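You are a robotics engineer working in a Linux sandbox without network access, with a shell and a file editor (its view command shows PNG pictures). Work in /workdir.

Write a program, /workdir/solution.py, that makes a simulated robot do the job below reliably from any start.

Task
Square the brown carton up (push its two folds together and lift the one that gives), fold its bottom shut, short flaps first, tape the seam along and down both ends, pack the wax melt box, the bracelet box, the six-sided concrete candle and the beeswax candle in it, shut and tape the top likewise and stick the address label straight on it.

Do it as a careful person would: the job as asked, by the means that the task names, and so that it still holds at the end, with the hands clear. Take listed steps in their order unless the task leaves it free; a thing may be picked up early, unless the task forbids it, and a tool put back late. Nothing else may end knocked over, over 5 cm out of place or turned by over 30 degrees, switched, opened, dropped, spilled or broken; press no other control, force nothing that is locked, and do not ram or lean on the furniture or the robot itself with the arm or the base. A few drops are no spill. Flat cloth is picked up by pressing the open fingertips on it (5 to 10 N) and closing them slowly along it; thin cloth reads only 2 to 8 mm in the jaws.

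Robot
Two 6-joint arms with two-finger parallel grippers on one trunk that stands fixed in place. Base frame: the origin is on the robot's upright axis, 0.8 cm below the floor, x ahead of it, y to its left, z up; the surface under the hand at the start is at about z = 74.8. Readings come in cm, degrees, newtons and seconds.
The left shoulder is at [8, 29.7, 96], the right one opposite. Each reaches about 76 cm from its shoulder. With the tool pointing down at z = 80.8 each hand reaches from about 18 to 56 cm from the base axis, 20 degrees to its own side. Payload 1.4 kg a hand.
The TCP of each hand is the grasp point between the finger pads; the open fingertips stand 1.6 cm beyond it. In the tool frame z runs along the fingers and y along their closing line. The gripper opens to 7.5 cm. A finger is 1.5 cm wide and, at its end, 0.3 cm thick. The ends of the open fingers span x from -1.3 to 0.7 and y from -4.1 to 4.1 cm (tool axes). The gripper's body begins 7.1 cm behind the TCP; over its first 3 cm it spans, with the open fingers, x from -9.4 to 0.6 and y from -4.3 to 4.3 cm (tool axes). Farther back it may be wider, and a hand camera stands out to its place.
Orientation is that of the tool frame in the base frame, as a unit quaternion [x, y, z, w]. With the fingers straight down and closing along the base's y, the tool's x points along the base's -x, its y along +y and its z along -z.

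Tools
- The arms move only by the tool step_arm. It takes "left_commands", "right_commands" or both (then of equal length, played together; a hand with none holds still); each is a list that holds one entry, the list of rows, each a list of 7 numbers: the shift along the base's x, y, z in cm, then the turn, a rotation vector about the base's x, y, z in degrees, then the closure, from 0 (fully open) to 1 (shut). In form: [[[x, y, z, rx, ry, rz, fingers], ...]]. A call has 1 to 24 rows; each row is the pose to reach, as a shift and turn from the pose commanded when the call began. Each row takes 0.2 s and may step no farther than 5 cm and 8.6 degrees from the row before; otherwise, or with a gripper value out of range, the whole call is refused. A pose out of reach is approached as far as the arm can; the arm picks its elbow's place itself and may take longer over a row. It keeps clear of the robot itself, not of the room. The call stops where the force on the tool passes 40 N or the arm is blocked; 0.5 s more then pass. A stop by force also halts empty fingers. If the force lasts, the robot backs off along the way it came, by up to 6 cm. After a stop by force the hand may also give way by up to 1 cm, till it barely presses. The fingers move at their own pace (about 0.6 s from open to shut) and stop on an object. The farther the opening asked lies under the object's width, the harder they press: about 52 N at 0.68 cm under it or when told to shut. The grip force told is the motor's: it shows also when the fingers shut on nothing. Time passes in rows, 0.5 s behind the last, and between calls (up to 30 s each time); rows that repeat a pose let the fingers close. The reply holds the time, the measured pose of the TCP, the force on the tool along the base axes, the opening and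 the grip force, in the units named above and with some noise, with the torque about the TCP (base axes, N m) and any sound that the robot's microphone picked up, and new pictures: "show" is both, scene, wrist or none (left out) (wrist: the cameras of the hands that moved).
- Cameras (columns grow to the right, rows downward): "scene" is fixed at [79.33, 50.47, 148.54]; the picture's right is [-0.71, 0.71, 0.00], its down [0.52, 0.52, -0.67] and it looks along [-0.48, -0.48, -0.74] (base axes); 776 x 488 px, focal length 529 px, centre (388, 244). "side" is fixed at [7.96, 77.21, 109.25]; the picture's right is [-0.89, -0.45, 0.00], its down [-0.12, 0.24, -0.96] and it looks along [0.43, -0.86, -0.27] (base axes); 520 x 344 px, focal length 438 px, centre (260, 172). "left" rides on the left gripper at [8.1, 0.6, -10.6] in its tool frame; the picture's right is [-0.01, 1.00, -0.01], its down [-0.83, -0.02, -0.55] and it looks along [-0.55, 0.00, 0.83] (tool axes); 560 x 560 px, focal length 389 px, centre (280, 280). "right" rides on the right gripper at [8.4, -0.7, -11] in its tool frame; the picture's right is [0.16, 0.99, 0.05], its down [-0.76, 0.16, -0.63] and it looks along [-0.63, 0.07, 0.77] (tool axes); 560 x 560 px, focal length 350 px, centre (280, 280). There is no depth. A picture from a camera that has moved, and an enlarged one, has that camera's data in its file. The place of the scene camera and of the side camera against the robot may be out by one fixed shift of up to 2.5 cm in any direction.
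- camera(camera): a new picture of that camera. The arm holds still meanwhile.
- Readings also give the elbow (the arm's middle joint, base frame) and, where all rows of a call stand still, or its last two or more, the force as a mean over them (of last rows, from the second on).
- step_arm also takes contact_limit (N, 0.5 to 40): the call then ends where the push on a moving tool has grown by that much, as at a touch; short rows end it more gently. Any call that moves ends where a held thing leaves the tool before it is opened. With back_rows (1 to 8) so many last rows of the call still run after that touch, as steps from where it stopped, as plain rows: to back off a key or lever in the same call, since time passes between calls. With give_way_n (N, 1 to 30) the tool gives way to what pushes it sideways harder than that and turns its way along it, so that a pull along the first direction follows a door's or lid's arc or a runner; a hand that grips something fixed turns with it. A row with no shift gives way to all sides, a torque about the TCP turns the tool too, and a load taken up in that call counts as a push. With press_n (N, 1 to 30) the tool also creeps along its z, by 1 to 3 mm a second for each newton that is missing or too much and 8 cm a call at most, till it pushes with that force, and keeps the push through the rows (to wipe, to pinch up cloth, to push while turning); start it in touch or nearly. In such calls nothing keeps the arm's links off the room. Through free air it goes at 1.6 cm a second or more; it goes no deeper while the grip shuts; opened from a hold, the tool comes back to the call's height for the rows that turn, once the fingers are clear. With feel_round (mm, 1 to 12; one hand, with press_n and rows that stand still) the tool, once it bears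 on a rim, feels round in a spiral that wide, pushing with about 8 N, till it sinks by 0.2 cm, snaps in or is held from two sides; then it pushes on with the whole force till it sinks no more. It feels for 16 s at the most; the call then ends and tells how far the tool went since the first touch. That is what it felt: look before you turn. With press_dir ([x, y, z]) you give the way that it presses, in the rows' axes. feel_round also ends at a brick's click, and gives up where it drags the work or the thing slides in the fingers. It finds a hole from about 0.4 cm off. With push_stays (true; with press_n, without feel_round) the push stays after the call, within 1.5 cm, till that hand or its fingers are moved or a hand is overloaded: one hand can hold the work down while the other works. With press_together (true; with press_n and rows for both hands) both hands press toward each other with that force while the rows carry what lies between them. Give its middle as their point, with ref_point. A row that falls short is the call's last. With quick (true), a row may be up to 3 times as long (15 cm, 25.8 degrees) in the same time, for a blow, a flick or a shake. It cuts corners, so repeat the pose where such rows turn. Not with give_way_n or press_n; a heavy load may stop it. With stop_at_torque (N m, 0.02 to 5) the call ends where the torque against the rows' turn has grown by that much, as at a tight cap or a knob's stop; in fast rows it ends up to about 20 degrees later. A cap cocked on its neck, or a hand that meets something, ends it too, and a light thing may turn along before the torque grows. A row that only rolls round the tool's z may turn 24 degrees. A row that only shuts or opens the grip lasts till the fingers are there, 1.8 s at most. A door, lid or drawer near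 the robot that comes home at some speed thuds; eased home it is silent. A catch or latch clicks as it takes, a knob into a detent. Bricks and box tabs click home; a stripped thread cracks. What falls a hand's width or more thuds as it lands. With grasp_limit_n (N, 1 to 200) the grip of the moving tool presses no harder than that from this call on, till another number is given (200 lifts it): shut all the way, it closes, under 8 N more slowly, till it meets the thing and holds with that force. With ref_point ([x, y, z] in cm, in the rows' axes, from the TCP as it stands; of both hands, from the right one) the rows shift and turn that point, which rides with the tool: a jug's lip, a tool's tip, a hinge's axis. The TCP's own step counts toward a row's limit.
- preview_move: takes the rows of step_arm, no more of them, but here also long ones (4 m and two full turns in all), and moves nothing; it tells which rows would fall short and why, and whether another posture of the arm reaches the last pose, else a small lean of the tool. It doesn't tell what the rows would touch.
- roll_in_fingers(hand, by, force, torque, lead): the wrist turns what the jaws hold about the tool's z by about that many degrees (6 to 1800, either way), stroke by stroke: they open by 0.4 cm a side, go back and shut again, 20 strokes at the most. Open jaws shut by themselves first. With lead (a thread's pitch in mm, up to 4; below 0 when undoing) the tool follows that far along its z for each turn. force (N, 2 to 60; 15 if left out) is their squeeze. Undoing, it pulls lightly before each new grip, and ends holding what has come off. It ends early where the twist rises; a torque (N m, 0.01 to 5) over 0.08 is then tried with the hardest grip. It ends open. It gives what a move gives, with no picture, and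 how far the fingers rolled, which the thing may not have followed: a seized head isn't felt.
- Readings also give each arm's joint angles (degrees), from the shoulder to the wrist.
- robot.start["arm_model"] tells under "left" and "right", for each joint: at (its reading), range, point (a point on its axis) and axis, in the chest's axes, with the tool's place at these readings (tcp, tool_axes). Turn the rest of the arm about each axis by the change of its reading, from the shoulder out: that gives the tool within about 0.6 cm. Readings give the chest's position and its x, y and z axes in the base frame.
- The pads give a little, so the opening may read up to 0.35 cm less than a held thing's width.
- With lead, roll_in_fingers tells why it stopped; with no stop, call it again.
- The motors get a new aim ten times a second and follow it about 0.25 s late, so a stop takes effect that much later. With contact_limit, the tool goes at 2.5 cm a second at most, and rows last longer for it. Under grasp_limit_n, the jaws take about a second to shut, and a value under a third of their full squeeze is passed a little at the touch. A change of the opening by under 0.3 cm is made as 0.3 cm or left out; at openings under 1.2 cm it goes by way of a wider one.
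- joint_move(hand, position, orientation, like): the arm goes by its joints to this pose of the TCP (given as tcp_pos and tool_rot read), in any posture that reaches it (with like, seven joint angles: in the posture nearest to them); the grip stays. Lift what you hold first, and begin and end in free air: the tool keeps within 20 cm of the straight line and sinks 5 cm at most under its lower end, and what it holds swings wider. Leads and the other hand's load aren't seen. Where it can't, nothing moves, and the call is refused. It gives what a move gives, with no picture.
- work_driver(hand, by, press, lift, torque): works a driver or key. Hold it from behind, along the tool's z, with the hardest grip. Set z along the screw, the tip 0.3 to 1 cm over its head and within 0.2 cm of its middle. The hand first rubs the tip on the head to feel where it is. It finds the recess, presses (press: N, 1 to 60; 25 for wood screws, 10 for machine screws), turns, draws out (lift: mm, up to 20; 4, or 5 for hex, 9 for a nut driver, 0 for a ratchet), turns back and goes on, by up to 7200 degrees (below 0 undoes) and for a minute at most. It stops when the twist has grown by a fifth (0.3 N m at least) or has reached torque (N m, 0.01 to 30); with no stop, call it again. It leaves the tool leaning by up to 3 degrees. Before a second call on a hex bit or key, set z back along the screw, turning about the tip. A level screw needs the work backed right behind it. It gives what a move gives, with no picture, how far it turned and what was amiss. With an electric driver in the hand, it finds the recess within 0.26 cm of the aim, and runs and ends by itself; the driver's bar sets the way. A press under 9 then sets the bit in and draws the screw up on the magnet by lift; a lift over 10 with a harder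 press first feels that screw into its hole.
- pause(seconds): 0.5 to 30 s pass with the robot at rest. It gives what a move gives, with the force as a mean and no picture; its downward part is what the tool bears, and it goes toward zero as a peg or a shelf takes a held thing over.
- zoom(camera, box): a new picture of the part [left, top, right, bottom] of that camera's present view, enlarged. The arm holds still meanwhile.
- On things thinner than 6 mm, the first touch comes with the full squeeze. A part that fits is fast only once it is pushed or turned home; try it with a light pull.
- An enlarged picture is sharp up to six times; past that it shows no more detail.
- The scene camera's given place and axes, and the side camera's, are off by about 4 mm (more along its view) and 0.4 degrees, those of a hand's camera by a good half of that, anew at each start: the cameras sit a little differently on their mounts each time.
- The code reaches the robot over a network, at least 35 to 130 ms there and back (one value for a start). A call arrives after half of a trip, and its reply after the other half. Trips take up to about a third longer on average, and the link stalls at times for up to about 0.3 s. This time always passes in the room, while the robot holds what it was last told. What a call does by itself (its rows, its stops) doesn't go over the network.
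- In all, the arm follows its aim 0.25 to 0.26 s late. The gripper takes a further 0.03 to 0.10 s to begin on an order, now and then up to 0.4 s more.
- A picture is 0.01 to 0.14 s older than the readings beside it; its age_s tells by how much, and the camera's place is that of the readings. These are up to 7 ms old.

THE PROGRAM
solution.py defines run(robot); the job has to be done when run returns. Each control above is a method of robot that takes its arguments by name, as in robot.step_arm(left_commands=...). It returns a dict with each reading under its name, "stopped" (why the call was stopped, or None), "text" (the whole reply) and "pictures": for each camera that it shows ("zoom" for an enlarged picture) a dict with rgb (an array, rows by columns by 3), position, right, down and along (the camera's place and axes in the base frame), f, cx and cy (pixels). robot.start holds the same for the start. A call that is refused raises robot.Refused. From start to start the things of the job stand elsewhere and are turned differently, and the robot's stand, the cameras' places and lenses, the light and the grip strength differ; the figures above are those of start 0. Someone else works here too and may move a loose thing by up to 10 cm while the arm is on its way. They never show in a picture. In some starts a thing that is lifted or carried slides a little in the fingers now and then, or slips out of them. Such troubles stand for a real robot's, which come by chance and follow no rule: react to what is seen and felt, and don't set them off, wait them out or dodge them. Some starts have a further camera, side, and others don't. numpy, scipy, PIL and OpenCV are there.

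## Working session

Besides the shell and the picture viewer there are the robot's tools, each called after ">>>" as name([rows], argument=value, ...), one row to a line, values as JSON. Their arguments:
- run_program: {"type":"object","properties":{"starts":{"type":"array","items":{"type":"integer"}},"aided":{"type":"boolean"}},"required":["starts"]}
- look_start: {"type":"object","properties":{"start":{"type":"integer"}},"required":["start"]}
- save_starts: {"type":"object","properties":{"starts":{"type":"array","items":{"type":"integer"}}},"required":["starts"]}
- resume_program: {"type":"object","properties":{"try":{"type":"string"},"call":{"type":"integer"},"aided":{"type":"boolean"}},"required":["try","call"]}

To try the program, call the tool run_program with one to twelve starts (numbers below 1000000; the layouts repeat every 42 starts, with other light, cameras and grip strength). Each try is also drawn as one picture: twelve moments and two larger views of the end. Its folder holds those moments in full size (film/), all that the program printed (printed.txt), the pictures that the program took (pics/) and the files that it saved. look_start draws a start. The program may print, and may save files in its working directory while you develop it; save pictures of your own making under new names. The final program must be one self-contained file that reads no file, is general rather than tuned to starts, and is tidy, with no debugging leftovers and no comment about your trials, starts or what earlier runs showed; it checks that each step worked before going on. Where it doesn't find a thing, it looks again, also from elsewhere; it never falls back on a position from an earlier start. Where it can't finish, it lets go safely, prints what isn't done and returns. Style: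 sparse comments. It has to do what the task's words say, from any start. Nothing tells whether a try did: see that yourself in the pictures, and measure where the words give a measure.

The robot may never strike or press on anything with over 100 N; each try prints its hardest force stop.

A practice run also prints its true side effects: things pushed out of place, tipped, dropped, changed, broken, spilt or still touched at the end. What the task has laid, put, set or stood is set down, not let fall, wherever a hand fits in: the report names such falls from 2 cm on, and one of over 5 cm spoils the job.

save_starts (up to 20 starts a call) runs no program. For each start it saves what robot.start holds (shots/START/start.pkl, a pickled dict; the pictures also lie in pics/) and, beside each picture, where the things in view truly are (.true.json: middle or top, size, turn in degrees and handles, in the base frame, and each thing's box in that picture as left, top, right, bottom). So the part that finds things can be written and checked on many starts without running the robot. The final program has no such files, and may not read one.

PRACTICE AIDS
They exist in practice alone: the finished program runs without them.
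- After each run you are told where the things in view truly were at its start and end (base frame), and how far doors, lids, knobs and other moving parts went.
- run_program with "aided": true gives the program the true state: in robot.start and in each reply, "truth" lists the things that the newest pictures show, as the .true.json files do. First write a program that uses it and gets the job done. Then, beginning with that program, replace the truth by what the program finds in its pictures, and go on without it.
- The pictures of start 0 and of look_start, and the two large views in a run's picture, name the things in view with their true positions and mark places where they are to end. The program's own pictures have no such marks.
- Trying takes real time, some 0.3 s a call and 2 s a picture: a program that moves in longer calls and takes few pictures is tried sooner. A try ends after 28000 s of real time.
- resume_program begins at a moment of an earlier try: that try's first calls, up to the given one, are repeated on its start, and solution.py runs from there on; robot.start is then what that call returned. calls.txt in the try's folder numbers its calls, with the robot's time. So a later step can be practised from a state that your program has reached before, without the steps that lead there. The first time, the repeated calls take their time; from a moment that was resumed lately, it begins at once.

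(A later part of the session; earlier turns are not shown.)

```bash
cd /workdir; sed -n 520,1130p solution.py
```

```text
# ---------------------------------------------------------------- the robot

# How far the truth may lie from the readings: joint zeros, TCP shift, base tilt, camera shift, camera turn.
ARM_ERROR = vec(.6, .6, .8, 3.2, 2.2, 3., .3, .3, .3, .4, .4, .4, .25, .25, .4, .25, .25, .25)
SCENE_ERROR = vec(1.4, 1.4, 1.4, .4, .4, .4)
VIEW_SPREAD = vec(.15, .15, .15, .3, .3, .3)
LEANS = np.stack(grid(*[range(-18, 19, 3)] * 3), -1)
Order = namedtuple('Order', 'p R grip')


def lack(value, wanted):
    """A cost that is 0 where the value is ample and 3 where it is nil."""
    return 3 * np.maximum(0, 1 - value / wanted) ** 2


def told_place(picture):
    return vec(picture['position']), np.column_stack([picture[key] for key in ('right', 'down', 'along')])


def row_named(text):
    return int(re.search(r'row (\d+)', text)[1])


class Arm:
    """Translates between true poses on one side and readings and orders on the other."""

    def __init__(self, hand, start):
        self.hand, self.side = hand, 1 if hand == 'left' else -1
        self.error = 0 * ARM_ERROR
        self.read(start)
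        p, R = self.told
        self.order, self.adrift, self.idle = Order(p, R, 0), False, False
        eye, axes = told_place(start['pictures'][hand])
        self.mount = (eye - p) @ R, R.T @ axes
        self.let_go()

    def read(self, reply):
        hand = self.hand
        self.told = vec(reply[hand + '_tcp_pos']), Rotation.from_quat(reply[hand + '_tool_rot']).as_matrix()
        self.q = inverse(self.side, *self.told)
        self.width, self.force = reply[hand + '_grip_width'], vec(reply[hand + '_contact_force'])

    def carry(self, shape, weight=0.):
        p, R = self.pose()
        self.load, self.weight, self.gripped = (corners(shape) - p) @ R, weight, self.width

    def let_go(self):
        self.load, self.weight, self.gripped = np.zeros((0, 3)), 0., 0.

    def assume(self, error):
        """The TCP's shift is that in the middle of the work space, which fixes the shift of the base."""
        middle = vec(43, 27 * self.side, 92)
        self.error = error.copy()
        self.error[6:9] += middle + error[6:9] - self.point(ZERO, inverse(self.side, middle, frame(-Z, Y)))

    def true(self, points):
        return (points - shoulder(self.side)) @ turn(-self.error[9:12]) + shoulder(self.side) + self.error[6:9]

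    def pose(self, q=None):
        p, R, _ = skeleton(self.side, (self.q if q is None else q) + self.error[:6])
        return self.true(p), turn(self.error[9:12]) @ R

    def point(self, by=TIP, q=None):
        p, R = self.pose(q)
        return p + R @ by

    def camera(self, q=None):
        p, R = self.pose(q)
        offset, axes = twisted(self.mount, self.error[12:])
        return p + R @ offset, R @ axes

    def joints(self, point, R, by=TIP):
        """The joint readings at which the tool's point `by` truly is at the given point."""
        tilt, base = turn(self.error[9:12]), shoulder(self.side)
        return inverse(self.side, (point - R @ by - base - self.error[6:9]) @ tilt + base, tilt.T @ R) - self.error[:6]

    def at(self, q, grip=None):
        return Order(*skeleton(self.side, np.clip(q, JOINT_LOW - 3.5, JOINT_HIGH + 3.5))[:2], grip)

    def to(self, point, R, grip=None, force=ZERO, by=TIP):
        """The order under which the soft joints bear the load and push with the force at that pose."""
        q = self.joints(point, R, by)
        if margin(q) < -2:
            options = self.joints(point, turn(LEANS) @ R, by)
            q = options[np.argmin(norm(LEANS, axis=1) - 5 * np.minimum(margin(options), -2))]
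        nudged = q + np.degrees(1e-4) * np.eye(6)
        torque = (self.point(by, nudged) - self.point(by, q)) @ force
        if self.weight:
            middle = self.load.mean(0)
            torque += (self.point(middle, nudged) - self.point(middle, q))[:, 2] * self.weight
        return self.at(q + 1e4 * torque / JOINT_STIFFNESS, grip)

    def shifted(self, shift, grip=None):
        return Order(self.order.p + shift, self.order.R, grip)

    def balls(self, q=None, opening=None):
        """Spheres that cover the sagging load, the hand and the arm; the last six are the upper arm."""
        p, R, (motor, knuckle, elbow, root) = skeleton(self.side, (self.q if q is None else q) + self.error[:6])
        local = np.vstack([np.insert(self.load, 3, self.weight / 2, 1), hand_balls(self.width if opening is None else opening)])
        links = [motor, *np.linspace(knuckle, elbow, 7), *np.linspace(elbow, root, 7)[1:]]
        centres = np.concatenate([p[..., None, :] + local[:, :3] @ np.swapaxes(R, -1, -2), np.stack(links, -2)], -2)
        return self.true(centres), np.r_[local[:, 3], [4.4] * len(links)]

    def distance(self, centres, radii):
        """From one set of spheres, or from each of many."""
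        own, sizes = self.balls()
        gaps = np.full(centres.shape[:-1], 99.)
        near = ((centres > own.min(0) - 16) & (centres < own.max(0) + 16)).all(-1)
        gaps[near] = (cdist(centres[near], own) - sizes).min(1)
        return (gaps - radii).min(-1)


class Rig:
    """Moves both arms clear of the obstacles and takes pictures."""

    BODY = [cuboid(-20, 16.3, -42, 42, 60, 89.3), column(-3, 0, 6, 89, 170, 6)]
    WALLS = [cuboid(-60, 90, 78, 99, 60, 170), cuboid(-60, 90, -99, -78, 60, 170)]

    def __init__(self, robot, obstacles):
        self.robot, self.obstacles = robot, obstacles
        self.left, self.right = self.arms = [Arm(hand, robot.start) for hand in ('left', 'right')]
        self.scene_picture, self.scene_error = robot.start['pictures']['scene'], 0 * SCENE_ERROR
        self.random, self.attempt, self.heard = np.random.default_rng(0), 0, ''
        self.body_margin = 0

    @property
    def troubles(self):
        return Failed, ValueError, self.robot.Refused

    def other(self, arm):
        return self.right if arm is self.left else self.left

    def call(self, tool, **arguments):
        reply = getattr(self.robot, tool)(**arguments)
        for arm in self.arms:
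            if arm.hand + '_tcp_pos' in reply:
                arm.read(reply)
        self.heard += str(reply.get('heard', ''))
        return reply

    def wait(self, seconds):
        self.call('pause', seconds=seconds)

    def move(self, paths, speed=3., swing=7., rest=1, **options):
        """Plays the arms' lists of orders together, at so many cm and degrees a row."""
        rows = {arm: [arm.order] for arm in paths}
        for arm in paths:
            arm.idle = False
        for goals in zip(*paths.values()):
            legs = [(own, own[-1], goal, turn_of(goal.R @ own[-1].R.T)) for own, goal in zip(rows.values(), goals)]
            count = 1 + int(max(max(norm(b.p - a.p) / speed, norm(w) / swing) for _, a, b, w in legs))
            for own, a, b, w in legs:
                own += [Order(a.p + f * (b.p - a.p), turn(f * w) @ a.R, a.grip if b.grip is None else b.grip)
                        for f in np.arange(1, count + 1) / count]
        rows = {arm: own[1:] + own[-1:] * rest for arm, own in rows.items()}
        shortfall = 0
        while any(rows.values()):
            waiting = {arm: arm.told for arm in self.arms if arm not in rows}
            reply = self.call('step_arm', **options, **{
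                arm.hand + '_commands': [[np.r_[p - arm.order.p, turn_of(R @ arm.order.R.T), grip].tolist()
                                          for p, R, grip in own[:24]]] for arm, own in rows.items()})
            stop, short, done = reply['stopped'], ''.join(reply[key] for key in reply if 'out of reach' in key), 24
            if stop and 'measured' in stop:
                for arm, told in waiting.items():
                    arm.order, arm.adrift = Order(*told, arm.order.grip), True
            if stop and 'left the tool' in stop and not any(len(arm.load) for arm in rows):
                for arm, own in rows.items():
                    arm.order, arm.adrift = Order(*arm.told, own[:24][-1].grip), True
                return self.move({arm: own[row_named(stop) - 1:] for arm, own in rows.items()}, speed, swing, 0, **options)
            if short and not stop:
                done, shortfall = row_named(short), shortfall + 1
                stop = short if shortfall > 3 else None
            for arm, own in rows.items():
                arm.order = Order(*arm.told, own[:24][-1].grip) if stop else own[:done][-1]
                arm.adrift |= bool(stop or short) or 'press_n' in options
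            if stop:
                self.body_margin += .8 * ('body' in short)
                raise Failed(stop)
            if any(arm.width < arm.gripped - 1.5 for arm in self.arms):
                raise Failed('a held thing has left the fingers')
            rows = {arm: own[done:] for arm, own in rows.items()}

    def grip(self, arm, closure, force=200):
        self.move({arm: [arm.shifted(ZERO, closure)]}, rest=0, grasp_limit_n=force)

    def gap(self, arm, q, opening=None, shape=None, alone=False):
        """Clearance of one or many postures from the obstacles and the other arm."""
        centres, radii = arm.balls(q, opening)
        shape = self.WALLS + (self.obstacles() if shape is None else shape)
        gap = np.minimum(clearance(centres[..., :-6, :], radii[:-6], shape),
                         clearance(centres[..., :-6, :], radii[:-6] + self.body_margin, self.BODY))
        camera, upper_arm = centres[..., -15:-14, :], centres[..., -7:, :]
        gap = np.minimum(gap, norm(camera - upper_arm, axis=-1).min(-1) - 7)
        return gap if alone else np.minimum(gap, self.other(arm).distance(centres, radii) - 2)

    def make_way(self, arm, orders):
        """Takes the other hand away if it has only been looking and the orders lead near it."""
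        other = self.other(arm)
        if other.idle and min(other.distance(*arm.balls(inverse(arm.side, *order[:2]))) for order in orders) < 7:
            self.stand_by(other)

    def choose(self, series, cost, room=2.5, **options):
        """Index and flaw of the best of many series of postures: cheap, clear of things, off the joints' ends."""
        series = {arm: q.reshape(len(cost), -1, 6) for arm, q in series.items()}
        flaw = sum(lack(margin(q).min(1), 10) for q in series.values())
        cost = cost + self.random.uniform(0, self.attempt / 2, len(cost))
        best, total = None, np.inf
        for batch in np.array_split(np.argsort(cost + flaw), 1 + len(cost) // 60):
            if (cost + flaw)[batch[0]] >= total:
                break
            for arm, q in series.items():
                flaw[batch] += lack(self.gap(arm, q[batch], **options).min(1), room)
            k = batch[np.argmin((cost + flaw)[batch])]
            if (cost + flaw)[k] < total:
                best, total = k, (cost + flaw)[k]
        return best, flaw[best]

    def route(self, arm, start, goal, opening, count=8):
        """Postures from start to goal, by a roadmap whose links are checked as they are needed."""
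        ends, weights = vec(start, goal), vec(1, 1, 1, .6, .6, .4)
        tight = self.gap(arm, ends, opening)

        def shortfall(q):
            need = np.minimum((tight + .1 * cdist(q * weights, ends * weights)).min(1), 3) - .5
            return np.maximum(0, need - self.gap(arm, q, opening))

        p, R = arm.pose(ends)
        nodes = [arm.joints(p + up * Z - back * R[..., 2], R, ZERO) for up in (0, 5, 12) for back in (0, 5, 12)][1:]
        nodes += [middle + self.random.normal(0, size, (count, 6)) / weights
                  for middle in (start, goal, ends.mean(0)) for size in (8, 18, 35)]
        nodes = np.vstack(nodes)
        nodes = np.vstack([ends, nodes[(margin(nodes) > 3) & (shortfall(nodes) == 0)]])
        lengths = cdist(nodes * weights, nodes * weights)
        costs, lacks = lengths + 10, {}
        while True:
            before = shortest_path(costs, indices=1, return_predecessors=True)[1]
            way = [0]
            while way[-1] != 1:
                way.append(before[way[-1]])
            links = [tuple(sorted(link)) for link in zip(way, way[1:])]
            if all(link in lacks for link in links):
                break
            for i, j in set(links) - set(lacks):
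                lacks[i, j] = shortfall(np.linspace(nodes[i], nodes[j], 3 + int(lengths[i, j] / 3))).max()
                costs[i, j] = costs[j, i] = costs[i, j] + 200 * lacks[i, j]
        worst = max(lacks[link] for link in links)
        if worst > .7 and count < 40:
            return self.route(arm, start, goal, opening, count + 16)
        if worst > 2.2:
            raise Failed(f'no free way for the {arm.hand} arm')
        return nodes[way]

    def travel(self, arm, order, pace=1.):
        """Takes the arm through free air to the order."""
        if arm.adrift:
            with suppress(self.robot.Refused):
                self.call('joint_move', hand=arm.hand, position=arm.order.p.tolist(),
                          orientation=Rotation.from_matrix(arm.order.R).as_quat().tolist())
                arm.adrift = False
        opening = arm.width if order.grip is None else max(arm.width, 7.5 * (1 - order.grip))
        way = self.route(arm, inverse(arm.side, *arm.order[:2]), inverse(arm.side, *order[:2]), opening)
        orders = []
        for a, b in zip(way, way[1:]):
            p, R, _ = skeleton(arm.side, np.linspace(a, b, 11))
            rate = max(norm(np.diff(p, axis=0), axis=1).max() / 4.4, norm(turn_of(R[1:] @ R[:-1].mT), axis=1).max() / 8)
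            orders += [arm.at(q, order.grip) for q in np.linspace(a, b, 2 + int(10 * rate / pace))]
        self.move({arm: orders[1:]}, 4.8, 8.4)

    def stand_by(self, arm):
        """Puts the hand up at its own side, out of the other one's way and of the scene camera's sight."""
        swing, eye = arm.side * np.arange(30, 91, 10), told_place(self.scene_picture)[0]
        q = arm.joints(shoulder(arm.side) + 25 * toward(swing) + 5 * Z, leaning(25, swing, swing))
        centres, radii = arm.balls(q, 7.5)
        sights = unit(np.stack(grid(range(32, 62, 6), range(-18, 22, 6), (76, 88)), -1) - eye)
        hiding = (norm(np.cross(sights[:, None, None], centres - eye), axis=-1) < radii + 1).any(-1).mean(0)
        order = arm.at(q[np.argmin(hiding + abs(swing) / 500)])
        if norm(order.p - arm.order.p) > 2:
            self.travel(arm, order)

    def masks(self, riding=None):
        result = []
        for arm in self.arms:
            centres, radii = (values[len(arm.load):] for values in arm.balls())
            result.append((centres, radii * 1.3 + .1 if arm is riding else radii + .6))
        return result

    def view(self, arm):
        picture = self.call('camera', camera=arm.hand)['pictures'][arm.hand]
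        view, q = View(picture, arm.camera(), VIEW_SPREAD, self.masks(arm)), arm.q
        view.locate = lambda: arm.camera(q)
        return view

    def scene(self, target, radius):
        """The scene camera's view of a ball round the target."""
< truncated lines 296-306 >
...zoom'], locate(),
                    vec(.3, .3, .3, .05, .05, .05), self.masks())
        view.locate = locate
        return view

    def look(self, arm, target, distance=32., slope=55., bearing=None, unlike=()):
        """A hand camera's view of the target, from about that far, that steeply and along that bearing."""
        count = 4000
        far, steep = distance * self.random.uniform(.75, 1.5, count), slope + self.random.uniform(-25, 25, count)
        ahead = heading(target - shoulder(arm.side)) + self.random.normal(0, 70, count)
        sight = toward(ahead) * cos(steep)[:, None] - np.outer(sin(steep), Z)
        eyes = target - far[:, None] * sight
        R = frame(sight, self.random.normal(size=(count, 3))) @ turn(-13 * X) @ arm.mount[1].T
        q = arm.joints(eyes, R, arm.mount[0])
        cost = norm(q - arm.q, axis=1) / 70 + (4 * np.log(far / distance)) ** 2 + ((steep - slope) / 20) ** 2
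        if bearing is not None:
            cost += (wrap(ahead - bearing) / 35) ** 2
        for earlier in unlike:
            cost += 6 * np.exp(-norm(q - earlier, axis=1) / 70)
        centres, radii = self.other(arm).balls()
        along = np.clip(sight @ (target - centres).T, 8, far[:, None])
        beside = norm(target - centres - along[..., None] * sight[:, None], axis=2) - radii
        cost += np.maximum(0, 7 - beside.min(1)) / 2
        best, flaw = self.choose({arm: q}, cost, room=4)
        if flaw > 2:
            raise Failed(f'the {arm.hand} camera finds no viewpoint')
        self.travel(arm, arm.at(q[best]))
        arm.idle = True
        return self.view(arm)


# ---------------------------------------------------------------- finding things

TABLE_LEVEL = 74.5
SURE = .5
GOODS = (('wax melt box', box_parts, (8.62, 5.27, 2.64), 180),
         ('bracelet box', box_parts, (7.61, 5.58, 3.04), 180),
         ('concrete candle', hex_parts, (5.77, 5., 4.31), 60),
         ('beeswax candle', pillar_parts, (4.21, 4.21, 7.6), 15))


class Thing:
    """A model, its parameters as last seen, how far they may be off, and the turns to try in a search."""

    held, grasp, packed, upset, restaged = None, None, None, False, False

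    def __init__(self, name, model, x, spread, yaws):
        self.name, self.model, self.x, self.spread, self.yaws = name, model, vec(x), vec(spread), yaws

    def guesses(self, reach, views, count):
        return search(self.model, self.x, reach, self.yaws, views, self.spread[0], count)

    def see(self, x, views):
        self.x = x

    @property
    def shape(self):
        return self.model(self.x)

    @property
    def middle(self):
        points = corners(self.shape)
        return (points.min(0) + points.max(0)) / 2


class Carton(Thing):
    def __init__(self, x):
        super().__init__('carton', lying_carton, x, (1.5, 1.5, 0, 5, 0), range(-30, 31, 6))

    def site_of(self, slot):
        return np.concatenate([self.x[:3] + slot[..., :3] @ spin(self.x[3]).T, self.x[3] + slot[..., 3:]], -1)

    def slot_of(self, site):
        return np.r_[(site[:3] - self.x[:3]) @ spin(self.x[3]), site[3:4] - self.x[3]]

    def holds(self, point):
        return bool((abs(self.slot_of(point)[:2]) < (LONG / 2, SHORT / 2)).all())


class Good(Thing):
    """One of the things to pack. Like the gun, it is gripped across its y axis; discs cover it from above."""

    side, squeeze, weight, tilt, foot = 1, 14, 0., -5, 0.
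    drops, pivots, play, slack = [0], (0, -12, 12), (.6, .15, .6, 1, 5, 1), .3

    def __init__(self, name, parts, size, period, level):
        super().__init__(name, partial(rigid, parts(*size)), (0, 0, level, 0, 0, 0, 1),
                         (1, 1, 0, 8, 0, 0, .04), range(0, period, 15))
        self.nominal, self.period = vec(size), period

    length = property(lambda self: self.nominal[0] * self.x[6])
    width = property(lambda self: self.nominal[1] * self.x[6])
    height = property(lambda self: self.nominal[2] * self.x[6])
    span = property(lambda self: self.length if self.x[5] else self.width)
    hold = property(lambda self: (.75 * self.height - .3) * Z)
    held_parts = property(lambda self: self.model(np.r_[np.zeros(5), self.x[5:]]))

    def guesses(self, reach, views, count):
        """A candle that has been upset may lie on its side."""
        if not self.upset or self.period == 180:
            return super().guesses(reach, views, count)
        topple = vec(0, 0, self.width / 2, 0, 0, 90, 0)
        standing = self.x - self.x[5] / 90 * topple
        return (search(self.model, standing, reach, self.yaws, views, 1, count)
                + search(self.model, standing + topple, reach, range(0, 360, 15), views, 1, 2 * count))

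    def see(self, x, views):
        ways = [x, x + np.r_[self.height * attitude(x)[:, 2], 180, 0, 0, 0]] if x[5] and self.period == 60 else [x]
        self.x = max(ways, key=lambda x: evidence(self.model(x)[-1:], views, self.model(x)[:-1], .5))

    @property
    def discs(self):
        if self.period < 180:
            return vec([(0, 0, self.length / 2)])
        return vec([(end * self.length / 4, 0, .62 * self.width) for end in (-1, 1)])


class Gun(Thing):
    side, squeeze, weight, tilt, foot = -1, 200, 4., 43, 2.9
    drops, pivots, play, slack = (0, 1.6, 2.8), (0, 6, 12), (.3, .3, .2, .5, 2, 2), .6
    held_parts = [*GUN_PARTS[:-1], SIDE_PLATE, HANDLE_END]
    period, span, height, hold = 360, 2., 5.7, vec(-5.1, -1.9, -1.2)
    discs = vec((-14, -1.9, 2), (-10, -1.9, 2.5), (-5, -1.9, 2.5), (3.7, .9, 5.4), (9, -3, 3), (13.5, -4, 2.5))

    def __init__(self, level):
        super().__init__('tape gun', partial(rigid, GUN_PARTS), (0, 0, level + self.foot, 0, 0, 0, 1),
                         (1.5, 1.5, 0, 6, 0, 0, 0), range(-108, 109, 12))


class Bench:
    """What stands where, as the cameras tell it."""

    def __init__(self, robot):
        self.rig = Rig(robot, self.obstacles)
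        self.left, self.right = self.rig.arms
        self.level, self.things = TABLE_LEVEL, []
        self.fixed = [cuboid(14, 120, -90, 90, 60, TABLE_LEVEL + 11), cuboid(62, 120, -50, 50, 60, TABLE_LEVEL + 30)]

    def obstacles(self, *but):
        return self.fixed + self.screens(*but)

    def screens(self, *but):
        return [solid for thing in self.things if not thing.held and thing not in but for solid in thing.shape]

    def on_table(self, x, y):
        return vec(x, y, self.level)

    def survey(self):
        rig, views, overviews = self.rig, [], []
        for arm in rig.arms:
            rig.stand_by(rig.other(arm))
            postures = []
            for distance in (44, 38, 34, 32, 32, 32):
                views.append(rig.look(arm, self.on_table(45, 0), distance, 55, None, postures))
                postures.append(arm.q)
            for x, y in ((52, 24), (42, 48)):
                overviews.append(rig.look(arm, self.on_table(x, y * arm.side), 42, 65))
        rig.stand_by(self.right)
        views.append(rig.scene(self.on_table(47, 0), 26))
        overviews += [rig.scene(self.on_table(47, y), radius) for y, radius in ((34, 28), (-36, 28), (0, 70))]
        self.find_carton(views)
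        for view in overviews:
            view.put(view.locate())
        self.find_table([views[0], views[6], *overviews[1::2], overviews[-1]])
        self.gun, self.goods = Gun(self.level), [Good(*good, self.level) for good in GOODS]
        self.feeder = Thing('label', feeder_shape, (0, 0, self.level + 7.5, 0), (1.5, 1.5, .2, 6), range(-96, 97, 12))
        self.find_all(self.right, [self.gun, self.feeder], [*overviews[2:4], overviews[5]], views)
        self.find_all(self.left, self.goods, [views[0], *overviews[:2], overviews[4]], views[1:])
        self.fixed, self.gun_home = furniture_shape(self.table), self.gun.x[:4].copy()

    def find_table(self, views):
        guesses = search(table_shape, (*self.on_table(26, 0), 0), vec(14, 28), range(-12, 13, 2), views, 2, 8)
        found = best_fit(table_shape, guesses, (3, 3, 0, 3), views, window=2)
        if found.evidence < .4:
            raise Failed('the table was not found')
        self.table = found.x

    def inset(self, points):
        """How far the points lie inside the free part of the table."""
        local = (points - self.table[:3]) @ spin(self.table[3])
        return np.minimum(22.5 - abs(local[..., 0] - 22.5), TABLE_WIDTH / 2 - abs(local[..., 1]))

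    def table_half(self, arm):
        """The middle and the half sizes of the free part on the arm's side."""
        middle = self.on_table(0, 29 * arm.side)
        middle[0] = 22 - (middle - self.table[:3]) @ toward(self.table[3])
        return middle[:2], vec(28, 38)

    def find_all(self, arm, things, views, further=(), areas=()):
        """Searches the areas and then the arm's half of the table, each time looking from elsewhere."""
        missing = list(things)
        for attempt, (middle, reach) in enumerate([*areas, *[self.table_half(arm)] * 4]):
            if attempt:
                spots = middle + reach * self.rig.random.normal(np.stack(grid((-.45, .45), (-.45, .45)), -1), .1)
                views, further = [self.rig.look(arm, self.on_table(*spot), 36) for spot in spots], views
            found, screens = [], self.screens(*missing)
            for thing in missing:
                thing.x, thing.upset = np.r_[middle, thing.x[2:]], thing.upset or attempt > 1
                for x in thing.guesses(reach, views, 7):
                    best = sorted([*views, *further], key=lambda view: -len(view.support(thing.model(x))))[:5]
                    found.append((fit(thing.model, x, thing.spread, best, thing.spread[0], screens), thing))
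            for result, thing in sorted(found, key=lambda item: -item[0].evidence):
                if thing in missing and self.accept(arm, thing, result, views):
                    missing.remove(thing)
                    self.things += [thing] * (thing not in self.things)
            if not missing:
                return
        raise Failed(f'the {missing[0].name} was not found')

    def accept(self, arm, thing, found, views):
        """Takes the find for the thing; a doubtful one has to stand a second look."""
        if found.evidence < SURE or not self.plausible(thing, found, views):
            return False
        before = thing.x
        thing.see(found.x, views)
        if found.evidence > SURE + .08 or self.recognise(thing, [self.rig.look(arm, thing.middle)]):
            return True
        thing.x = before
        return False

    def plausible(self, thing, found, views):
        """On the table, not where another thing is seen as well, nor in the carton unless it was put there."""
        middle, carton = corners(thing.model(found.x)[:1]).mean(0), self.carton
        if self.inset(middle) < -5:
            return False
        if thing is not carton and carton.model is standing_carton and carton.holds(middle) != (thing.packed is not None):
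            return False
        rivals = [other for other in self.things if other not in (thing, carton) and clearance(middle[None], 0, other.shape) < .5]
        return all(fit(other.model, other.x, other.spread, views).evidence < found.evidence - .15 for other in rivals)

    def recognise(self, thing, views, reach=0):
        """Updates the thing's place if the views show it there or within reach."""
        guesses = [thing.x, *thing.guesses(reach, views, 3)] if reach else [thing.x]
        spread = thing.spread * (np.arange(len(thing.x)) < 5)
        found = best_fit(thing.model, guesses, spread, views, screens=self.screens(thing))
        if found.evidence < SURE - .05 or not self.plausible(thing, found, views):
            return False
        thing.see(found.x, views)
        return True

    def find(self, arm, thing, distance=28.):
        """Looks at the thing anew, since it may have been moved."""
        views = [self.rig.look(arm, thing.middle, distance), self.rig.scene(thing.middle, 24)]
        if not self.recognise(thing, views, 13):
            self.find_all(arm, [thing], views, areas=[(thing.x[:2], vec(21, 21))] * 3)
        return views[:1]

    def find_carton(self, views):
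        """Finds the flat carton, which also serves as the pattern for calibrating arms and cameras."""
        def sight(view, guesses, window):
            return best_fit(lying_carton, guesses, (3, 3, 1, 5, 0), [view], window=window, slack=12)

        guess, best = vec(*self.on_table(45, 5), -90, FLAT), Fit(0, None, None)
        for view in views[::6] + views[1::3]:
            found = sight(view, search(lying_carton, guess, (21, 28), range(-88, 90, 8), [view], 2, 3), 2)
            best = max(best, found, key=lambda found: found.evidence)
            if best.evidence > .55:
                break
        *by_hand, scene = views
        sightings = [sight(view, search(lying_carton, best.x, 7, (-6, 0, 6), [view], 1.5, 2), 1.5) for view in by_hand]
        x = self.calibrate(best.x, views, sightings)
        reverse = x + vec(*SHORT * toward(x[3]), 180, 0)
        if evidence(lying_carton(reverse), by_hand) > evidence(lying_carton(x), by_hand) + .02:
            x = reverse
        around = x + np.stack(grid((-2.5, 0, 2.5), (-2.5, 0, 2.5), [0], [0], [0]), -1)
        sightings = [*(sight(view, [x], .7) for view in by_hand), sight(scene, around, 1.5)]
        x = self.calibrate(x, views, sightings)
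        self.level = x[2]
        self.carton = Carton(x)
        self.things = [self.carton]

    def calibrate(self, guess, views, sightings):
        """Sets the errors of arms and cameras under which the sightings agree, and returns what they show."""
        rig = self.rig

        def marks(x, place):
            points = upright([vec([-10, -12, 0], [-10, 12, 0], [25, 12, 0], [25, -12, 0], [7, 0, 15])], x)[0]
            return (points - place[0]) @ place[1]

        def residuals(state):
            for arm, error in zip(rig.arms, state[:36].reshape(2, -1) * ARM_ERROR):
                arm.assume(error)
            rig.scene_error = state[36:42] * SCENE_ERROR
            x[:4] = guess[:4] + 10 * state[42:]
            misses = vec([(marks(x, view.locate()) - points).ravel() for view, points in seen]) / .35
            size = dot(misses, misses)[:, None] / 40 + 1e-9
            return np.r_[state, (misses * np.sqrt(np.log1p(size) / size)).ravel()]

        seen = [(view, marks(found.x, found.places[0])) for view, found in zip(views, sightings) if found.evidence > .35]
        if len(seen) < 8:
            raise Failed('the carton was not found')
        x = guess.copy()
        r = residuals(least_squares(residuals, np.zeros(46), ftol=1e-3).x)
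        if norm(r[:42]) > 8:
            raise Failed('the views of the carton do not agree')
        for view in views:
            view.put(view.locate())
        return x


# ---------------------------------------------------------------- handling

PAD = vec(-.3, 0, 1)
HOPELESS = 14
Aim = namedtuple('Aim', 'point R grip force by', defaults=(None, ZERO, TIP))
```

>>> run_program(starts=[158,159,160,161,162,163,164,166,167,168,169,170])

```text
start 158: the program ran to its end; ended at 1227 s after 627 calls; force stops 0; side effects: none; picture: runs/095_start158/film.png
truly, at the start (base frame, cm): brown carton middle [43.3, 8.4, 73.9], turned -53.0 degrees; wax melt box middle [62.7, 30.1, 75.0], turned -43.0 degrees; brown carton inside top [39.6, 5.5, 81.6], turned -53.0 degrees; bracelet box middle [49.4, 44.6, 75.1], turned 109.0 degrees; six-sided concrete candle middle [38.5, 36.8, 75.8], turned -81.0 degrees; beeswax candle middle [38.8, 28.2, 77.4], turned 150.0 degrees; address label middle [50.3, -44.9, 81.2], turned -92.0 degrees; brown carton left bottom flap middle [34.6, 5.5, 74.6], turned to 0.0 degrees (shut 90.0, open 0.0); brown carton front bottom flap middle [36.1, 2.9, 73.9], turned to 0.0 degrees (shut 90.0, open 0.0); brown carton back bottom flap middle [45.2, -9.1, 74.8], turned to 0.0 degrees (shut 90.0, open 0.0); brown carton left wall middle [41.5, 10.8, 74.6], turned to 2.0 degrees (shut 90.0, open 0.0); brown carton left top flap middle [48.5, 16.1, 74.6], turned to 0.0 degrees (shut 90.0, open 0.0); brown carton back wall middle [52.4, -3.5, 74.8], turned to 178.0 degrees (shut 90.0, open 0.0); brown carton front top flap middle [50.6, 13.9, 73.9], turned to 0.0 degrees (shut 90.0, open 0.0); brown carton back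 top flap middle [59.7, 2.0, 74.8], turned to 0.0 degrees (shut 90.0, open 0.0); red tape gun middle [52.7, -26.8, 76.6], turned -14.0 degrees
truly, at the end (base frame, cm): brown carton middle [41.8, 5.8, 79.2], turned 38.0 degrees; wax melt box middle [51.4, 3.9, 75.7], turned 39.0 degrees; brown carton inside top [46.5, -0.2, 74.5], turned 38.0 degrees; bracelet box middle [51.1, 4.4, 78.3], turned 40.0 degrees; six-sided concrete candle middle [41.6, -5.9, 76.5], turned -50.0 degrees; beeswax candle middle [44.9, 0.8, 77.7], turned -179.0 degrees; address label middle [47.2, -3.6, 84.7], turned -51.0 degrees; label feeder middle [52.9, -45.0, 77.5], turned -92.0 degrees; red tape gun middle [53.0, -27.1, 76.6], turned -13.0 degrees; brown carton left wall middle [38.3, -6.8, 79.2], turned to 88.6 degrees (shut 90.0, open 0.0); brown carton left top flap middle [41.2, -4.4, 84.1], turned to 90.0 degrees (shut 90.0, open 0.0)
truly, parts that move: brown carton left bottom flap turns from 90 (shut) to 0 (open) degrees: 0 at the start, 0 to 150.7 on the way, 89.7 at the end; brown carton front bottom flap turns from 90 (shut) to 0 (open) degrees: 0 at the start, -1.5 to 90.5 on the way, 90 at the end; brown carton back bottom flap turns from 90 (shut) to 0 (open) degrees: 0 at the start, -12.5 to 90.8 on the way, 90 at the end; brown carton left wall turns from 90 (shut) to 0 (open) degrees: 2 at the start, 2 to 130.7 on the way, 88.6 at the end; brown carton left top flap turns from 90 (shut) to 0 (open) degrees: 0 at the start, -112.7 to 101 on the way, 90 at the end; brown carton back wall turns from 90 (shut) to 0 (open) degrees: 178 at the start, 49.3 to 178 on the way, 91.4 at the end; brown carton front top flap turns from 90 (shut) to 0 (open) degrees: 0 at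 the start, -1 to 90.3 on the way, 90.2 at the end; brown carton back top flap turns from 90 (shut) to 0 (open) degrees: 0 at the start, -1.4 to 90.3 on the way, 90.3 at the end
The carton is packed, taped and labelled.

start 159: the program ran to its end; ended at 1178 s after 576 calls; force stops 0; side effects: none; picture: runs/095_start159/film.png
truly, at the start (base frame, cm): brown carton middle [44.0, 22.0, 74.8], turned -93.0 degrees; wax melt box middle [40.0, 58.0, 76.0], turned 43.0 degrees; brown carton inside top [39.3, 22.3, 82.5], turned -93.0 degrees; bracelet box middle [59.1, 35.8, 76.2], turned -43.0 degrees; six-sided concrete candle middle [30.8, 38.8, 76.7], turned -44.0 degrees; beeswax candle middle [30.5, 45.3, 78.3], turned 165.0 degrees; address label middle [60.2, -29.3, 82.2], turned -84.0 degrees; brown carton back bottom flap middle [34.0, 7.6, 75.7], turned to 0.0 degrees (shut 90.0, open 0.0); brown carton right bottom flap middle [34.2, 4.6, 75.1], turned to -0.0 degrees (shut 90.0, open 0.0); brown carton left bottom flap middle [35.4, 25.5, 75.5], turned to 0.0 degrees (shut 90.0, open 0.0); brown carton back wall middle [43.1, 7.1, 75.7], turned to 178.0 degrees (shut 90.0, open 0.0); brown carton front bottom flap middle [34.9, 22.5, 74.8], turned to 0.0 degrees (shut 90.0, open 0.0); brown carton right wall middle [43.0, 4.0, 75.1], turned to 2.0 degrees (shut 90.0, open 0.0); brown carton left wall middle [44.1, 25.0, 75.5], turned to 2.0 degrees (shut 90.0, open 0.0); brown carton right top flap middle [51.7, 3.6, 75.1], turned to -0.0 degrees (shut 90.0, open 0.0); brown carton back top flap middle [52.2, 6.6, 75.7], turned to 0.0 degrees (shut 90.0, open 0.0)
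truly, at the end (base frame, cm): brown carton middle [43.9, 5.3, 80.1], turned 35.0 degrees; wax melt box middle [53.7, 1.7, 76.7], turned -144.0 degrees; brown carton inside top [48.3, -1.0, 75.4], turned 35.0 degrees; bracelet box middle [53.3, 1.5, 79.6], turned 33.0 degrees; six-sided concrete candle middle [43.2, -6.3, 77.4], turned 65.0 degrees; beeswax candle middle [46.3, -0.5, 78.9], turned -169.0 degrees; address label middle [48.9, -4.4, 85.6], turned -55.0 degrees; brown carton left wall middle [39.6, -7.1, 80.1], turned to 89.8 degrees (shut 90.0, open 0.0); brown carton left top flap middle [42.7, -4.9, 85.1], turned to 89.9 degrees (shut 90.0, open 0.0)
truly, parts that move: brown carton back bottom flap turns from 90 (shut) to 0 (open) degrees: 0 at the start, -12.2 to 90.9 on the way, 90 at the end; brown carton right bottom flap turns from 90 (shut) to 0 (open) degrees: -0 at the start, -0 to 151.9 on the way, 89.7 at the end; brown carton left bottom flap turns from 90 (shut) to 0 (open) degrees: 0 at the start, 0 to 149.2 on the way, 89.7 at the end; brown carton back wall turns from 90 (shut) to 0 (open) degrees: 178 at the start, 46 to 178 on the way, 90.2 at the end; brown carton front bottom flap turns from 90 (shut) to 0 (open) degrees: 0 at the start, -1 to 90.8 on the way, 90 at the end; brown carton right wall turns from 90 (shut) to 0 (open) degrees: 2 at the start, 2 to 134 on the way, 89.8 at the end; brown carton left wall turns from 90 (shut) to 0 (open) degrees: 2 at the start, 2 to 134 on the way, 89.8 at the end; brown carton right top flap turns from 90 (shut) to 0 (open) degrees: -0 at the start, -107.1 to 94.5 on the way, 89.9 at the end
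The carton is packed, taped and labelled.

start 160: the program ran to its end; ended at 1264 s after 610 calls; force stops 0; side effects: none; picture: runs/095_start160/film.png
truly, at the start (base frame, cm): brown carton middle [45.9, 13.4, 74.8], turned -76.0 degrees; wax melt box middle [64.6, 18.7, 75.9], turned 142.0 degrees; brown carton inside top [41.4, 12.3, 82.5], turned -76.0 degrees; bracelet box middle [64.6, 39.0, 76.1], turned -60.0 degrees; six-sided concrete candle middle [45.1, 47.8, 76.7], turned 164.0 degrees; beeswax candle middle [37.6, 33.3, 78.2], turned -168.0 degrees; address label middle [65.8, -39.2, 82.2], turned -84.0 degrees; brown carton back bottom flap middle [40.7, -3.3, 75.7], turned to 0.0 degrees (shut 90.0, open 0.0); brown carton right bottom flap middle [41.8, -6.2, 75.1], turned to -0.0 degrees (shut 90.0, open 0.0); brown carton front bottom flap middle [37.1, 11.2, 74.8], turned to 0.0 degrees (shut 90.0, open 0.0); brown carton left bottom flap middle [36.7, 14.2, 75.5], turned to 0.0 degrees (shut 90.0, open 0.0); brown carton back wall middle [49.6, -1.1, 75.7], turned to 178.0 degrees (shut 90.0, open 0.0); brown carton right wall middle [50.3, -4.1, 75.1], turned to 2.0 degrees (shut 90.0, open 0.0); brown carton left wall middle [45.2, 16.3, 75.5], turned to 2.0 degrees (shut 90.0, open 0.0); brown carton back top flap middle [58.4, 1.1, 75.7], turned to 0.0 degrees (shut 90.0, open 0.0); brown carton front top flap middle [54.8, 15.6, 74.8], turned to 0.0 degrees (shut 90.0, open 0.0)
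truly, at the end (base frame, cm): brown carton middle [42.1, 5.2, 80.1], turned 35.0 degrees; wax melt box middle [51.7, 2.6, 76.7], turned -145.0 degrees; brown carton inside top [46.5, -1.1, 75.4], turned 35.0 degrees; bracelet box middle [51.5, 3.0, 79.4], turned -145.0 degrees; six-sided concrete candle middle [41.1, -6.5, 77.4], turned -176.0 degrees; beeswax candle middle [44.6, -0.6, 78.8], turned -160.0 degrees; address label middle [46.9, -4.6, 85.6], turned -55.0 degrees; brown carton left wall middle [37.8, -7.1, 80.1], turned to 89.0 degrees (shut 90.0, open 0.0); brown carton left top flap middle [40.9, -4.9, 85.1], turned to 89.9 degrees (shut 90.0, open 0.0); red tape gun middle [57.2, -25.6, 77.6], turned 26.0 degrees
truly, parts that move: brown carton back bottom flap turns from 90 (shut) to 0 (open) degrees: 0 at the start, -13.8 to 90.8 on the way, 90 at the end; brown carton right bottom flap turns from 90 (shut) to 0 (open) degrees: -0 at the start, -0 to 152.9 on the way, 89.7 at the end; brown carton front bottom flap turns from 90 (shut) to 0 (open) degrees: 0 at the start, 0 to 90.6 on the way, 90 at the end; brown carton left bottom flap turns from 90 (shut) to 0 (open) degrees: 0 at the start, 0 to 151.5 on the way, 89.7 at the end; brown carton back wall turns from 90 (shut) to 0 (open) degrees: 178 at the start, 45 to 178 on the way, 91 at the end; brown carton right wall turns from 90 (shut) to 0 (open) degrees: 2 at the start, 2 to 135 on the way, 89 at the end; brown carton left wall turns from 90 (shut) to 0 (open) degrees: 2 at the start, 2 to 135 on the way, 89 at the end; brown carton back top flap turns from 90 (shut) to 0 (open) degrees: 0 at the start, -1.8 to 90.3 on the way, 90.3 at the end
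The carton is packed, taped and labelled.

start 161: the program ran to its end; ended at 1373 s after 676 calls; force stops 0; side effects: none; picture: runs/095_start161/film.png
truly, at the start (base frame, cm): brown carton middle [46.8, 1.5, 74.0], turned -67.0 degrees; wax melt box middle [58.4, 20.9, 75.2], turned -60.0 degrees; brown carton inside top [42.5, -0.3, 81.6], turned -67.0 degrees; bracelet box middle [41.3, 22.2, 75.4], turned 72.0 degrees; six-sided concrete candle middle [48.4, 33.7, 75.8], turned -124.0 degrees; beeswax candle middle [67.4, 13.7, 77.4], turned -26.0 degrees; address label middle [70.6, -39.5, 81.3], turned -92.0 degrees; brown carton left bottom flap middle [37.6, 1.0, 74.6], turned to 0.0 degrees (shut 90.0, open 0.0); brown carton front bottom flap middle [38.4, -2.0, 74.0], turned to 0.0 degrees (shut 90.0, open 0.0); brown carton back bottom flap middle [44.1, -15.8, 74.9], turned to 0.0 degrees (shut 90.0, open 0.0); brown carton left wall middle [45.7, 4.3, 74.6], turned to 2.0 degrees (shut 90.0, open 0.0); brown carton right bottom flap middle [45.7, -18.4, 74.2], turned to -0.0 degrees (shut 90.0, open 0.0); brown carton back wall middle [52.6, -12.3, 74.9], turned to 178.0 degrees (shut 90.0, open 0.0); brown carton right wall middle [53.7, -15.1, 74.2], turned to 2.0 degrees (shut 90.0, open 0.0); brown carton left top flap middle [53.8, 7.7, 74.6], turned to 0.0 degrees (shut 90.0, open 0.0); brown carton front top flap middle [55.3, 5.0, 74.0], turned to 0.0 degrees (shut 90.0, open 0.0)
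truly, at the end (base frame, cm): brown carton middle [41.8, 5.2, 79.3], turned 34.0 degrees; wax melt box middle [51.2, 1.6, 75.9], turned 34.0 degrees; brown carton inside top [46.1, -1.1, 74.6], turned 34.0 degrees; bracelet box middle [51.6, 1.7, 78.9], turned -146.0 degrees; six-sided concrete candle middle [41.2, -7.0, 76.6], turned -56.0 degrees; beeswax candle middle [44.1, -0.6, 78.0], turned 13.0 degrees; address label middle [46.7, -4.7, 84.8], turned -55.0 degrees; red tape gun middle [50.0, -32.4, 76.7], turned -42.0 degrees; brown carton left wall middle [37.4, -7.1, 79.3], turned to 89.0 degrees (shut 90.0, open 0.0); brown carton left top flap middle [40.5, -4.9, 84.2], turned to 90.0 degrees (shut 90.0, open 0.0)
truly, parts that move: brown carton left bottom flap turns from 90 (shut) to 0 (open) degrees: 0 at the start, 0 to 151.4 on the way, 89.7 at the end; brown carton front bottom flap turns from 90 (shut) to 0 (open) degrees: 0 at the start, -0.2 to 90.6 on the way, 90 at the end; brown carton back bottom flap turns from 90 (shut) to 0 (open) degrees: 0 at the start, -12.5 to 90.9 on the way, 90 at the end; brown carton left wall turns from 90 (shut) to 0 (open) degrees: 2 at the start, 2 to 135 on the way, 89 at the end; brown carton right bottom flap turns from 90 (shut) to 0 (open) degrees: -0 at the start, -0 to 151.7 on the way, 89.7 at the end; brown carton back wall turns from 90 (shut) to 0 (open) degrees: 178 at the start, 45 to 178 on the way, 91 at the end; brown carton right wall turns from 90 (shut) to 0 (open) degrees: 2 at the start, 2 to 135 on the way, 89 at the end; brown carton left top flap turns from 90 (shut) to 0 (open) degrees: 0 at the start, -109.5 to 97.7 on the way, 90 at the end
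The carton is packed, taped and labelled.

start 162: the program ran to its end; ended at 1248 s after 600 calls; force stops 0; side effects: none; picture: runs/095_start162/film.png
truly, at the start (base frame, cm): brown carton middle [44.1, 18.0, 73.8], turned -76.0 degrees; wax melt box middle [41.7, 43.5, 74.9], turned -75.0 degrees; brown carton inside top [39.5, 16.9, 81.5], turned -76.0 degrees; bracelet box middle [53.5, 41.5, 75.1], turned -7.0 degrees; six-sided concrete candle middle [32.7, 32.3, 75.7], turned 97.0 degrees; beeswax candle middle [27.6, 46.6, 77.3], turned 133.0 degrees; address label middle [52.5, -38.5, 81.2], turned -104.0 degrees; brown carton back bottom flap middle [38.9, 1.3, 74.7], turned to 0.0 degrees (shut 90.0, open 0.0); brown carton right bottom flap middle [40.0, -1.6, 74.1], turned to -0.0 degrees (shut 90.0, open 0.0); brown carton front bottom flap middle [35.2, 15.8, 73.8], turned to 0.0 degrees (shut 90.0, open 0.0); brown carton left bottom flap middle [34.9, 18.8, 74.5], turned to 0.0 degrees (shut 90.0, open 0.0); brown carton back wall middle [47.8, 3.5, 74.7], turned to 178.0 degrees (shut 90.0, open 0.0); brown carton right wall middle [48.5, 0.6, 74.1], turned to 2.0 degrees (shut 90.0, open 0.0); red tape gun middle [36.3, -22.4, 76.5], turned 45.0 degrees; brown carton left wall middle [43.3, 21.0, 74.5], turned to 2.0 degrees (shut 90.0, open 0.0); brown carton back top flap middle [56.6, 5.7, 74.7], turned to 0.0 degrees (shut 90.0, open 0.0)
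truly, at the end (base frame, cm): brown carton middle [41.4, 6.1, 79.1], turned 45.0 degrees; wax melt box middle [51.4, 5.0, 75.6], turned 46.0 degrees; brown carton inside top [46.9, 0.7, 74.4], turned 45.0 degrees; bracelet box middle [51.5, 4.9, 78.3], turned -134.0 degrees; six-sided concrete candle middle [43.0, -6.0, 76.4], turned 136.0 degrees; beeswax candle middle [44.9, 0.6, 77.8], turned 169.0 degrees; address label middle [48.2, -2.6, 84.6], turned -45.0 degrees; red tape gun middle [36.5, -23.4, 76.5], turned 37.0 degrees; label feeder middle [55.0, -39.1, 77.4], turned -104.0 degrees; brown carton left wall middle [39.4, -6.8, 79.1], turned to 89.6 degrees (shut 90.0, open 0.0)
truly, parts that move: brown carton back bottom flap turns from 90 (shut) to 0 (open) degrees: 0 at the start, -13.1 to 90.8 on the way, 90 at the end; brown carton right bottom flap turns from 90 (shut) to 0 (open) degrees: -0 at the start, -0 to 153.6 on the way, 89.7 at the end; brown carton front bottom flap turns from 90 (shut) to 0 (open) degrees: 0 at the start, 0 to 90.7 on the way, 90 at the end; brown carton left bottom flap turns from 90 (shut) to 0 (open) degrees: 0 at the start, 0 to 155.4 on the way, 89.7 at the end; brown carton back wall turns from 90 (shut) to 0 (open) degrees: 178 at the start, 45 to 178 on the way, 90.4 at the end; brown carton right wall turns from 90 (shut) to 0 (open) degrees: 2 at the start, 2 to 135 on the way, 89.6 at the end; brown carton left wall turns from 90 (shut) to 0 (open) degrees: 2 at the start, 2 to 135 on the way, 89.6 at the end; brown carton back top flap turns from 90 (shut) to 0 (open) degrees: 0 at the start, -1.5 to 90.3 on the way, 90.3 at the end
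The carton is packed, taped and labelled.

start 163: the program ran to its end; ended at 1305 s after 624 calls; force stops 0; side effects: none; picture: runs/095_start163/film.png
truly, at the start (base frame, cm): brown carton middle [40.6, 17.0, 74.3], turned -68.0 degrees; wax melt box middle [55.2, 40.0, 75.3], turned -46.0 degrees; brown carton inside top [36.3, 15.2, 81.9], turned -68.0 degrees; bracelet box middle [62.7, 21.2, 75.5], turned -123.0 degrees; six-sided concrete candle middle [34.0, 37.9, 76.3], turned -145.0 degrees; beeswax candle middle [58.6, 55.0, 78.0], turned 22.0 degrees; address label middle [48.3, -36.9, 81.6], turned -90.0 degrees; brown carton left bottom flap middle [31.4, 16.5, 74.9], turned to 0.0 degrees (shut 90.0, open 0.0); brown carton left wall middle [39.5, 19.8, 74.9], turned to 2.0 degrees (shut 90.0, open 0.0); label feeder middle [50.9, -36.8, 77.8], turned -90.0 degrees; brown carton front bottom flap middle [32.2, 13.6, 74.3], turned to 0.0 degrees (shut 90.0, open 0.0); brown carton left top flap middle [47.6, 23.1, 74.9], turned to 0.0 degrees (shut 90.0, open 0.0); brown carton front top flap middle [49.1, 20.4, 74.3], turned to 0.0 degrees (shut 90.0, open 0.0); brown carton back bottom flap middle [37.8, -0.3, 75.2], turned to 0.0 degrees (shut 90.0, open 0.0); brown carton back wall middle [46.3, 3.1, 75.2], turned to 178.0 degrees (shut 90.0, open 0.0); red tape gun middle [56.7, -15.3, 77.0], turned 5.0 degrees
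truly, at the end (base frame, cm): brown carton middle [43.8, 4.9, 79.6], turned 32.0 degrees; wax melt box middle [53.4, 2.1, 76.0], turned -148.0 degrees; brown carton inside top [47.9, -1.5, 74.9], turned 32.0 degrees; bracelet box middle [53.2, 2.6, 78.6], turned 33.0 degrees; six-sided concrete candle middle [42.9, -6.6, 77.0], turned -118.0 degrees; beeswax candle middle [46.4, -0.6, 78.3], turned -44.0 degrees; address label middle [48.4, -5.1, 85.1], turned -58.0 degrees; label feeder middle [50.9, -36.8, 77.8], turned -90.0 degrees
truly, parts that move: brown carton left bottom flap turns from 90 (shut) to 0 (open) degrees: 0 at the start, 0 to 150.6 on the way, 89.7 at the end; brown carton left wall turns from 90 (shut) to 0 (open) degrees: 2 at the start, 2 to 131.2 on the way, 88.3 at the end; brown carton front bottom flap turns from 90 (shut) to 0 (open) degrees: 0 at the start, -1.5 to 90.6 on the way, 90 at the end; brown carton left top flap turns from 90 (shut) to 0 (open) degrees: 0 at the start, -115.9 to 101.7 on the way, 90 at the end; brown carton front top flap turns from 90 (shut) to 0 (open) degrees: 0 at the start, -3.3 to 90.3 on the way, 90.2 at the end; brown carton back bottom flap turns from 90 (shut) to 0 (open) degrees: 0 at the start, -12.6 to 90.8 on the way, 90 at the end; brown carton back wall turns from 90 (shut) to 0 (open) degrees: 178 at the start, 48.8 to 178 on the way, 91.7 at the end; brown carton right bottom flap turns from 90 (shut) to 0 (open) degrees: -0 at the start, -0 to 157.5 on the way, 89.9 at the end
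The carton is packed, taped and labelled.

start 164: the program ran to its end; ended at 1705 s after 902 calls; force stops 0; side effects: none; picture: runs/095_start164/film.png
truly, at the start (base frame, cm): brown carton middle [34.7, 10.5, 74.2], turned -54.0 degrees; wax melt box middle [55.1, 21.5, 75.4], turned 33.0 degrees; brown carton inside top [30.9, 7.8, 81.9], turned -54.0 degrees; bracelet box middle [44.2, 42.7, 75.6], turned -75.0 degrees; six-sided concrete candle middle [32.8, 30.0, 76.1], turned -148.0 degrees; beeswax candle middle [28.0, 38.3, 77.6], turned -32.0 degrees; address label middle [37.7, -48.0, 81.6], turned -85.0 degrees; brown carton front bottom flap middle [27.3, 5.2, 74.2], turned to 0.0 degrees (shut 90.0, open 0.0); brown carton left bottom flap middle [25.9, 7.8, 74.9], turned to 0.0 degrees (shut 90.0, open 0.0); brown carton back bottom flap middle [36.1, -7.0, 75.1], turned to 0.0 degrees (shut 90.0, open 0.0); brown carton right bottom flap middle [38.2, -9.2, 74.5], turned to -0.0 degrees (shut 90.0, open 0.0); brown carton left top flap middle [40.0, 18.1, 74.9], turned to 0.0 degrees (shut 90.0, open 0.0); brown carton left wall middle [33.0, 13.0, 74.9], turned to 2.0 degrees (shut 90.0, open 0.0); brown carton back wall middle [43.5, -1.6, 75.1], turned to 178.0 degrees (shut 90.0, open 0.0); brown carton front top flap middle [42.1, 15.9, 74.2], turned to 0.0 degrees (shut 90.0, open 0.0); brown carton back top flap middle [50.9, 3.7, 75.1], turned to 0.0 degrees (shut 90.0, open 0.0)
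truly, at the end (base frame, cm): brown carton middle [44.3, 4.9, 79.5], turned 31.0 degrees; wax melt box middle [54.2, 0.7, 76.1], turned 33.0 degrees; brown carton inside top [48.3, -1.7, 74.8], turned 31.0 degrees; bracelet box middle [54.2, 0.7, 79.0], turned 31.0 degrees; six-sided concrete candle middle [42.6, -6.5, 76.8], turned 165.0 degrees; beeswax candle middle [46.7, -0.5, 78.1], turned -12.0 degrees; address label middle [37.7, -48.0, 81.6], turned -85.0 degrees; red tape gun middle [29.7, -37.7, 76.9], turned 35.0 degrees; label feeder middle [40.3, -47.8, 77.8], turned -85.0 degrees; brown carton left wall middle [39.4, -7.1, 79.5], turned to 88.1 degrees (shut 90.0, open 0.0); brown carton left top flap middle [42.6, -5.0, 84.5], turned to 90.0 degrees (shut 90.0, open 0.0)
truly, parts that move: brown carton front bottom flap turns from 90 (shut) to 0 (open) degrees: 0 at the start, -1.5 to 90.5 on the way, 90 at the end; brown carton left bottom flap turns from 90 (shut) to 0 (open) degrees: 0 at the start, 0 to 148.6 on the way, 89.7 at the end; brown carton back bottom flap turns from 90 (shut) to 0 (open) degrees: 0 at the start, -13.3 to 90.7 on the way, 90 at the end; brown carton right bottom flap turns from 90 (shut) to 0 (open) degrees: -0 at the start, -0 to 157.8 on the way, 89.7 at the end; brown carton left top flap turns from 90 (shut) to 0 (open) degrees: 0 at the start, -111.3 to 101 on the way, 90 at the end; brown carton left wall turns from 90 (shut) to 0 (open) degrees: 2 at the start, 2 to 130.8 on the way, 88.1 at the end; brown carton back wall turns from 90 (shut) to 0 (open) degrees: 178 at the start, 49.2 to 178 on the way, 91.9 at the end; brown carton front top flap turns from 90 (shut) to 0 (open) degrees: 0 at the start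, -1.3 to 90.3 on the way, 90.3 at the end
Stopped because the tape did not run off in one piece. Not done: taping the top, sticking the label on, smoothing the label down, putting the tape gun back

start 166: the program ran to its end; ended at 1213 s after 622 calls; force stops 0; side effects: none; picture: runs/095_start166/film.png
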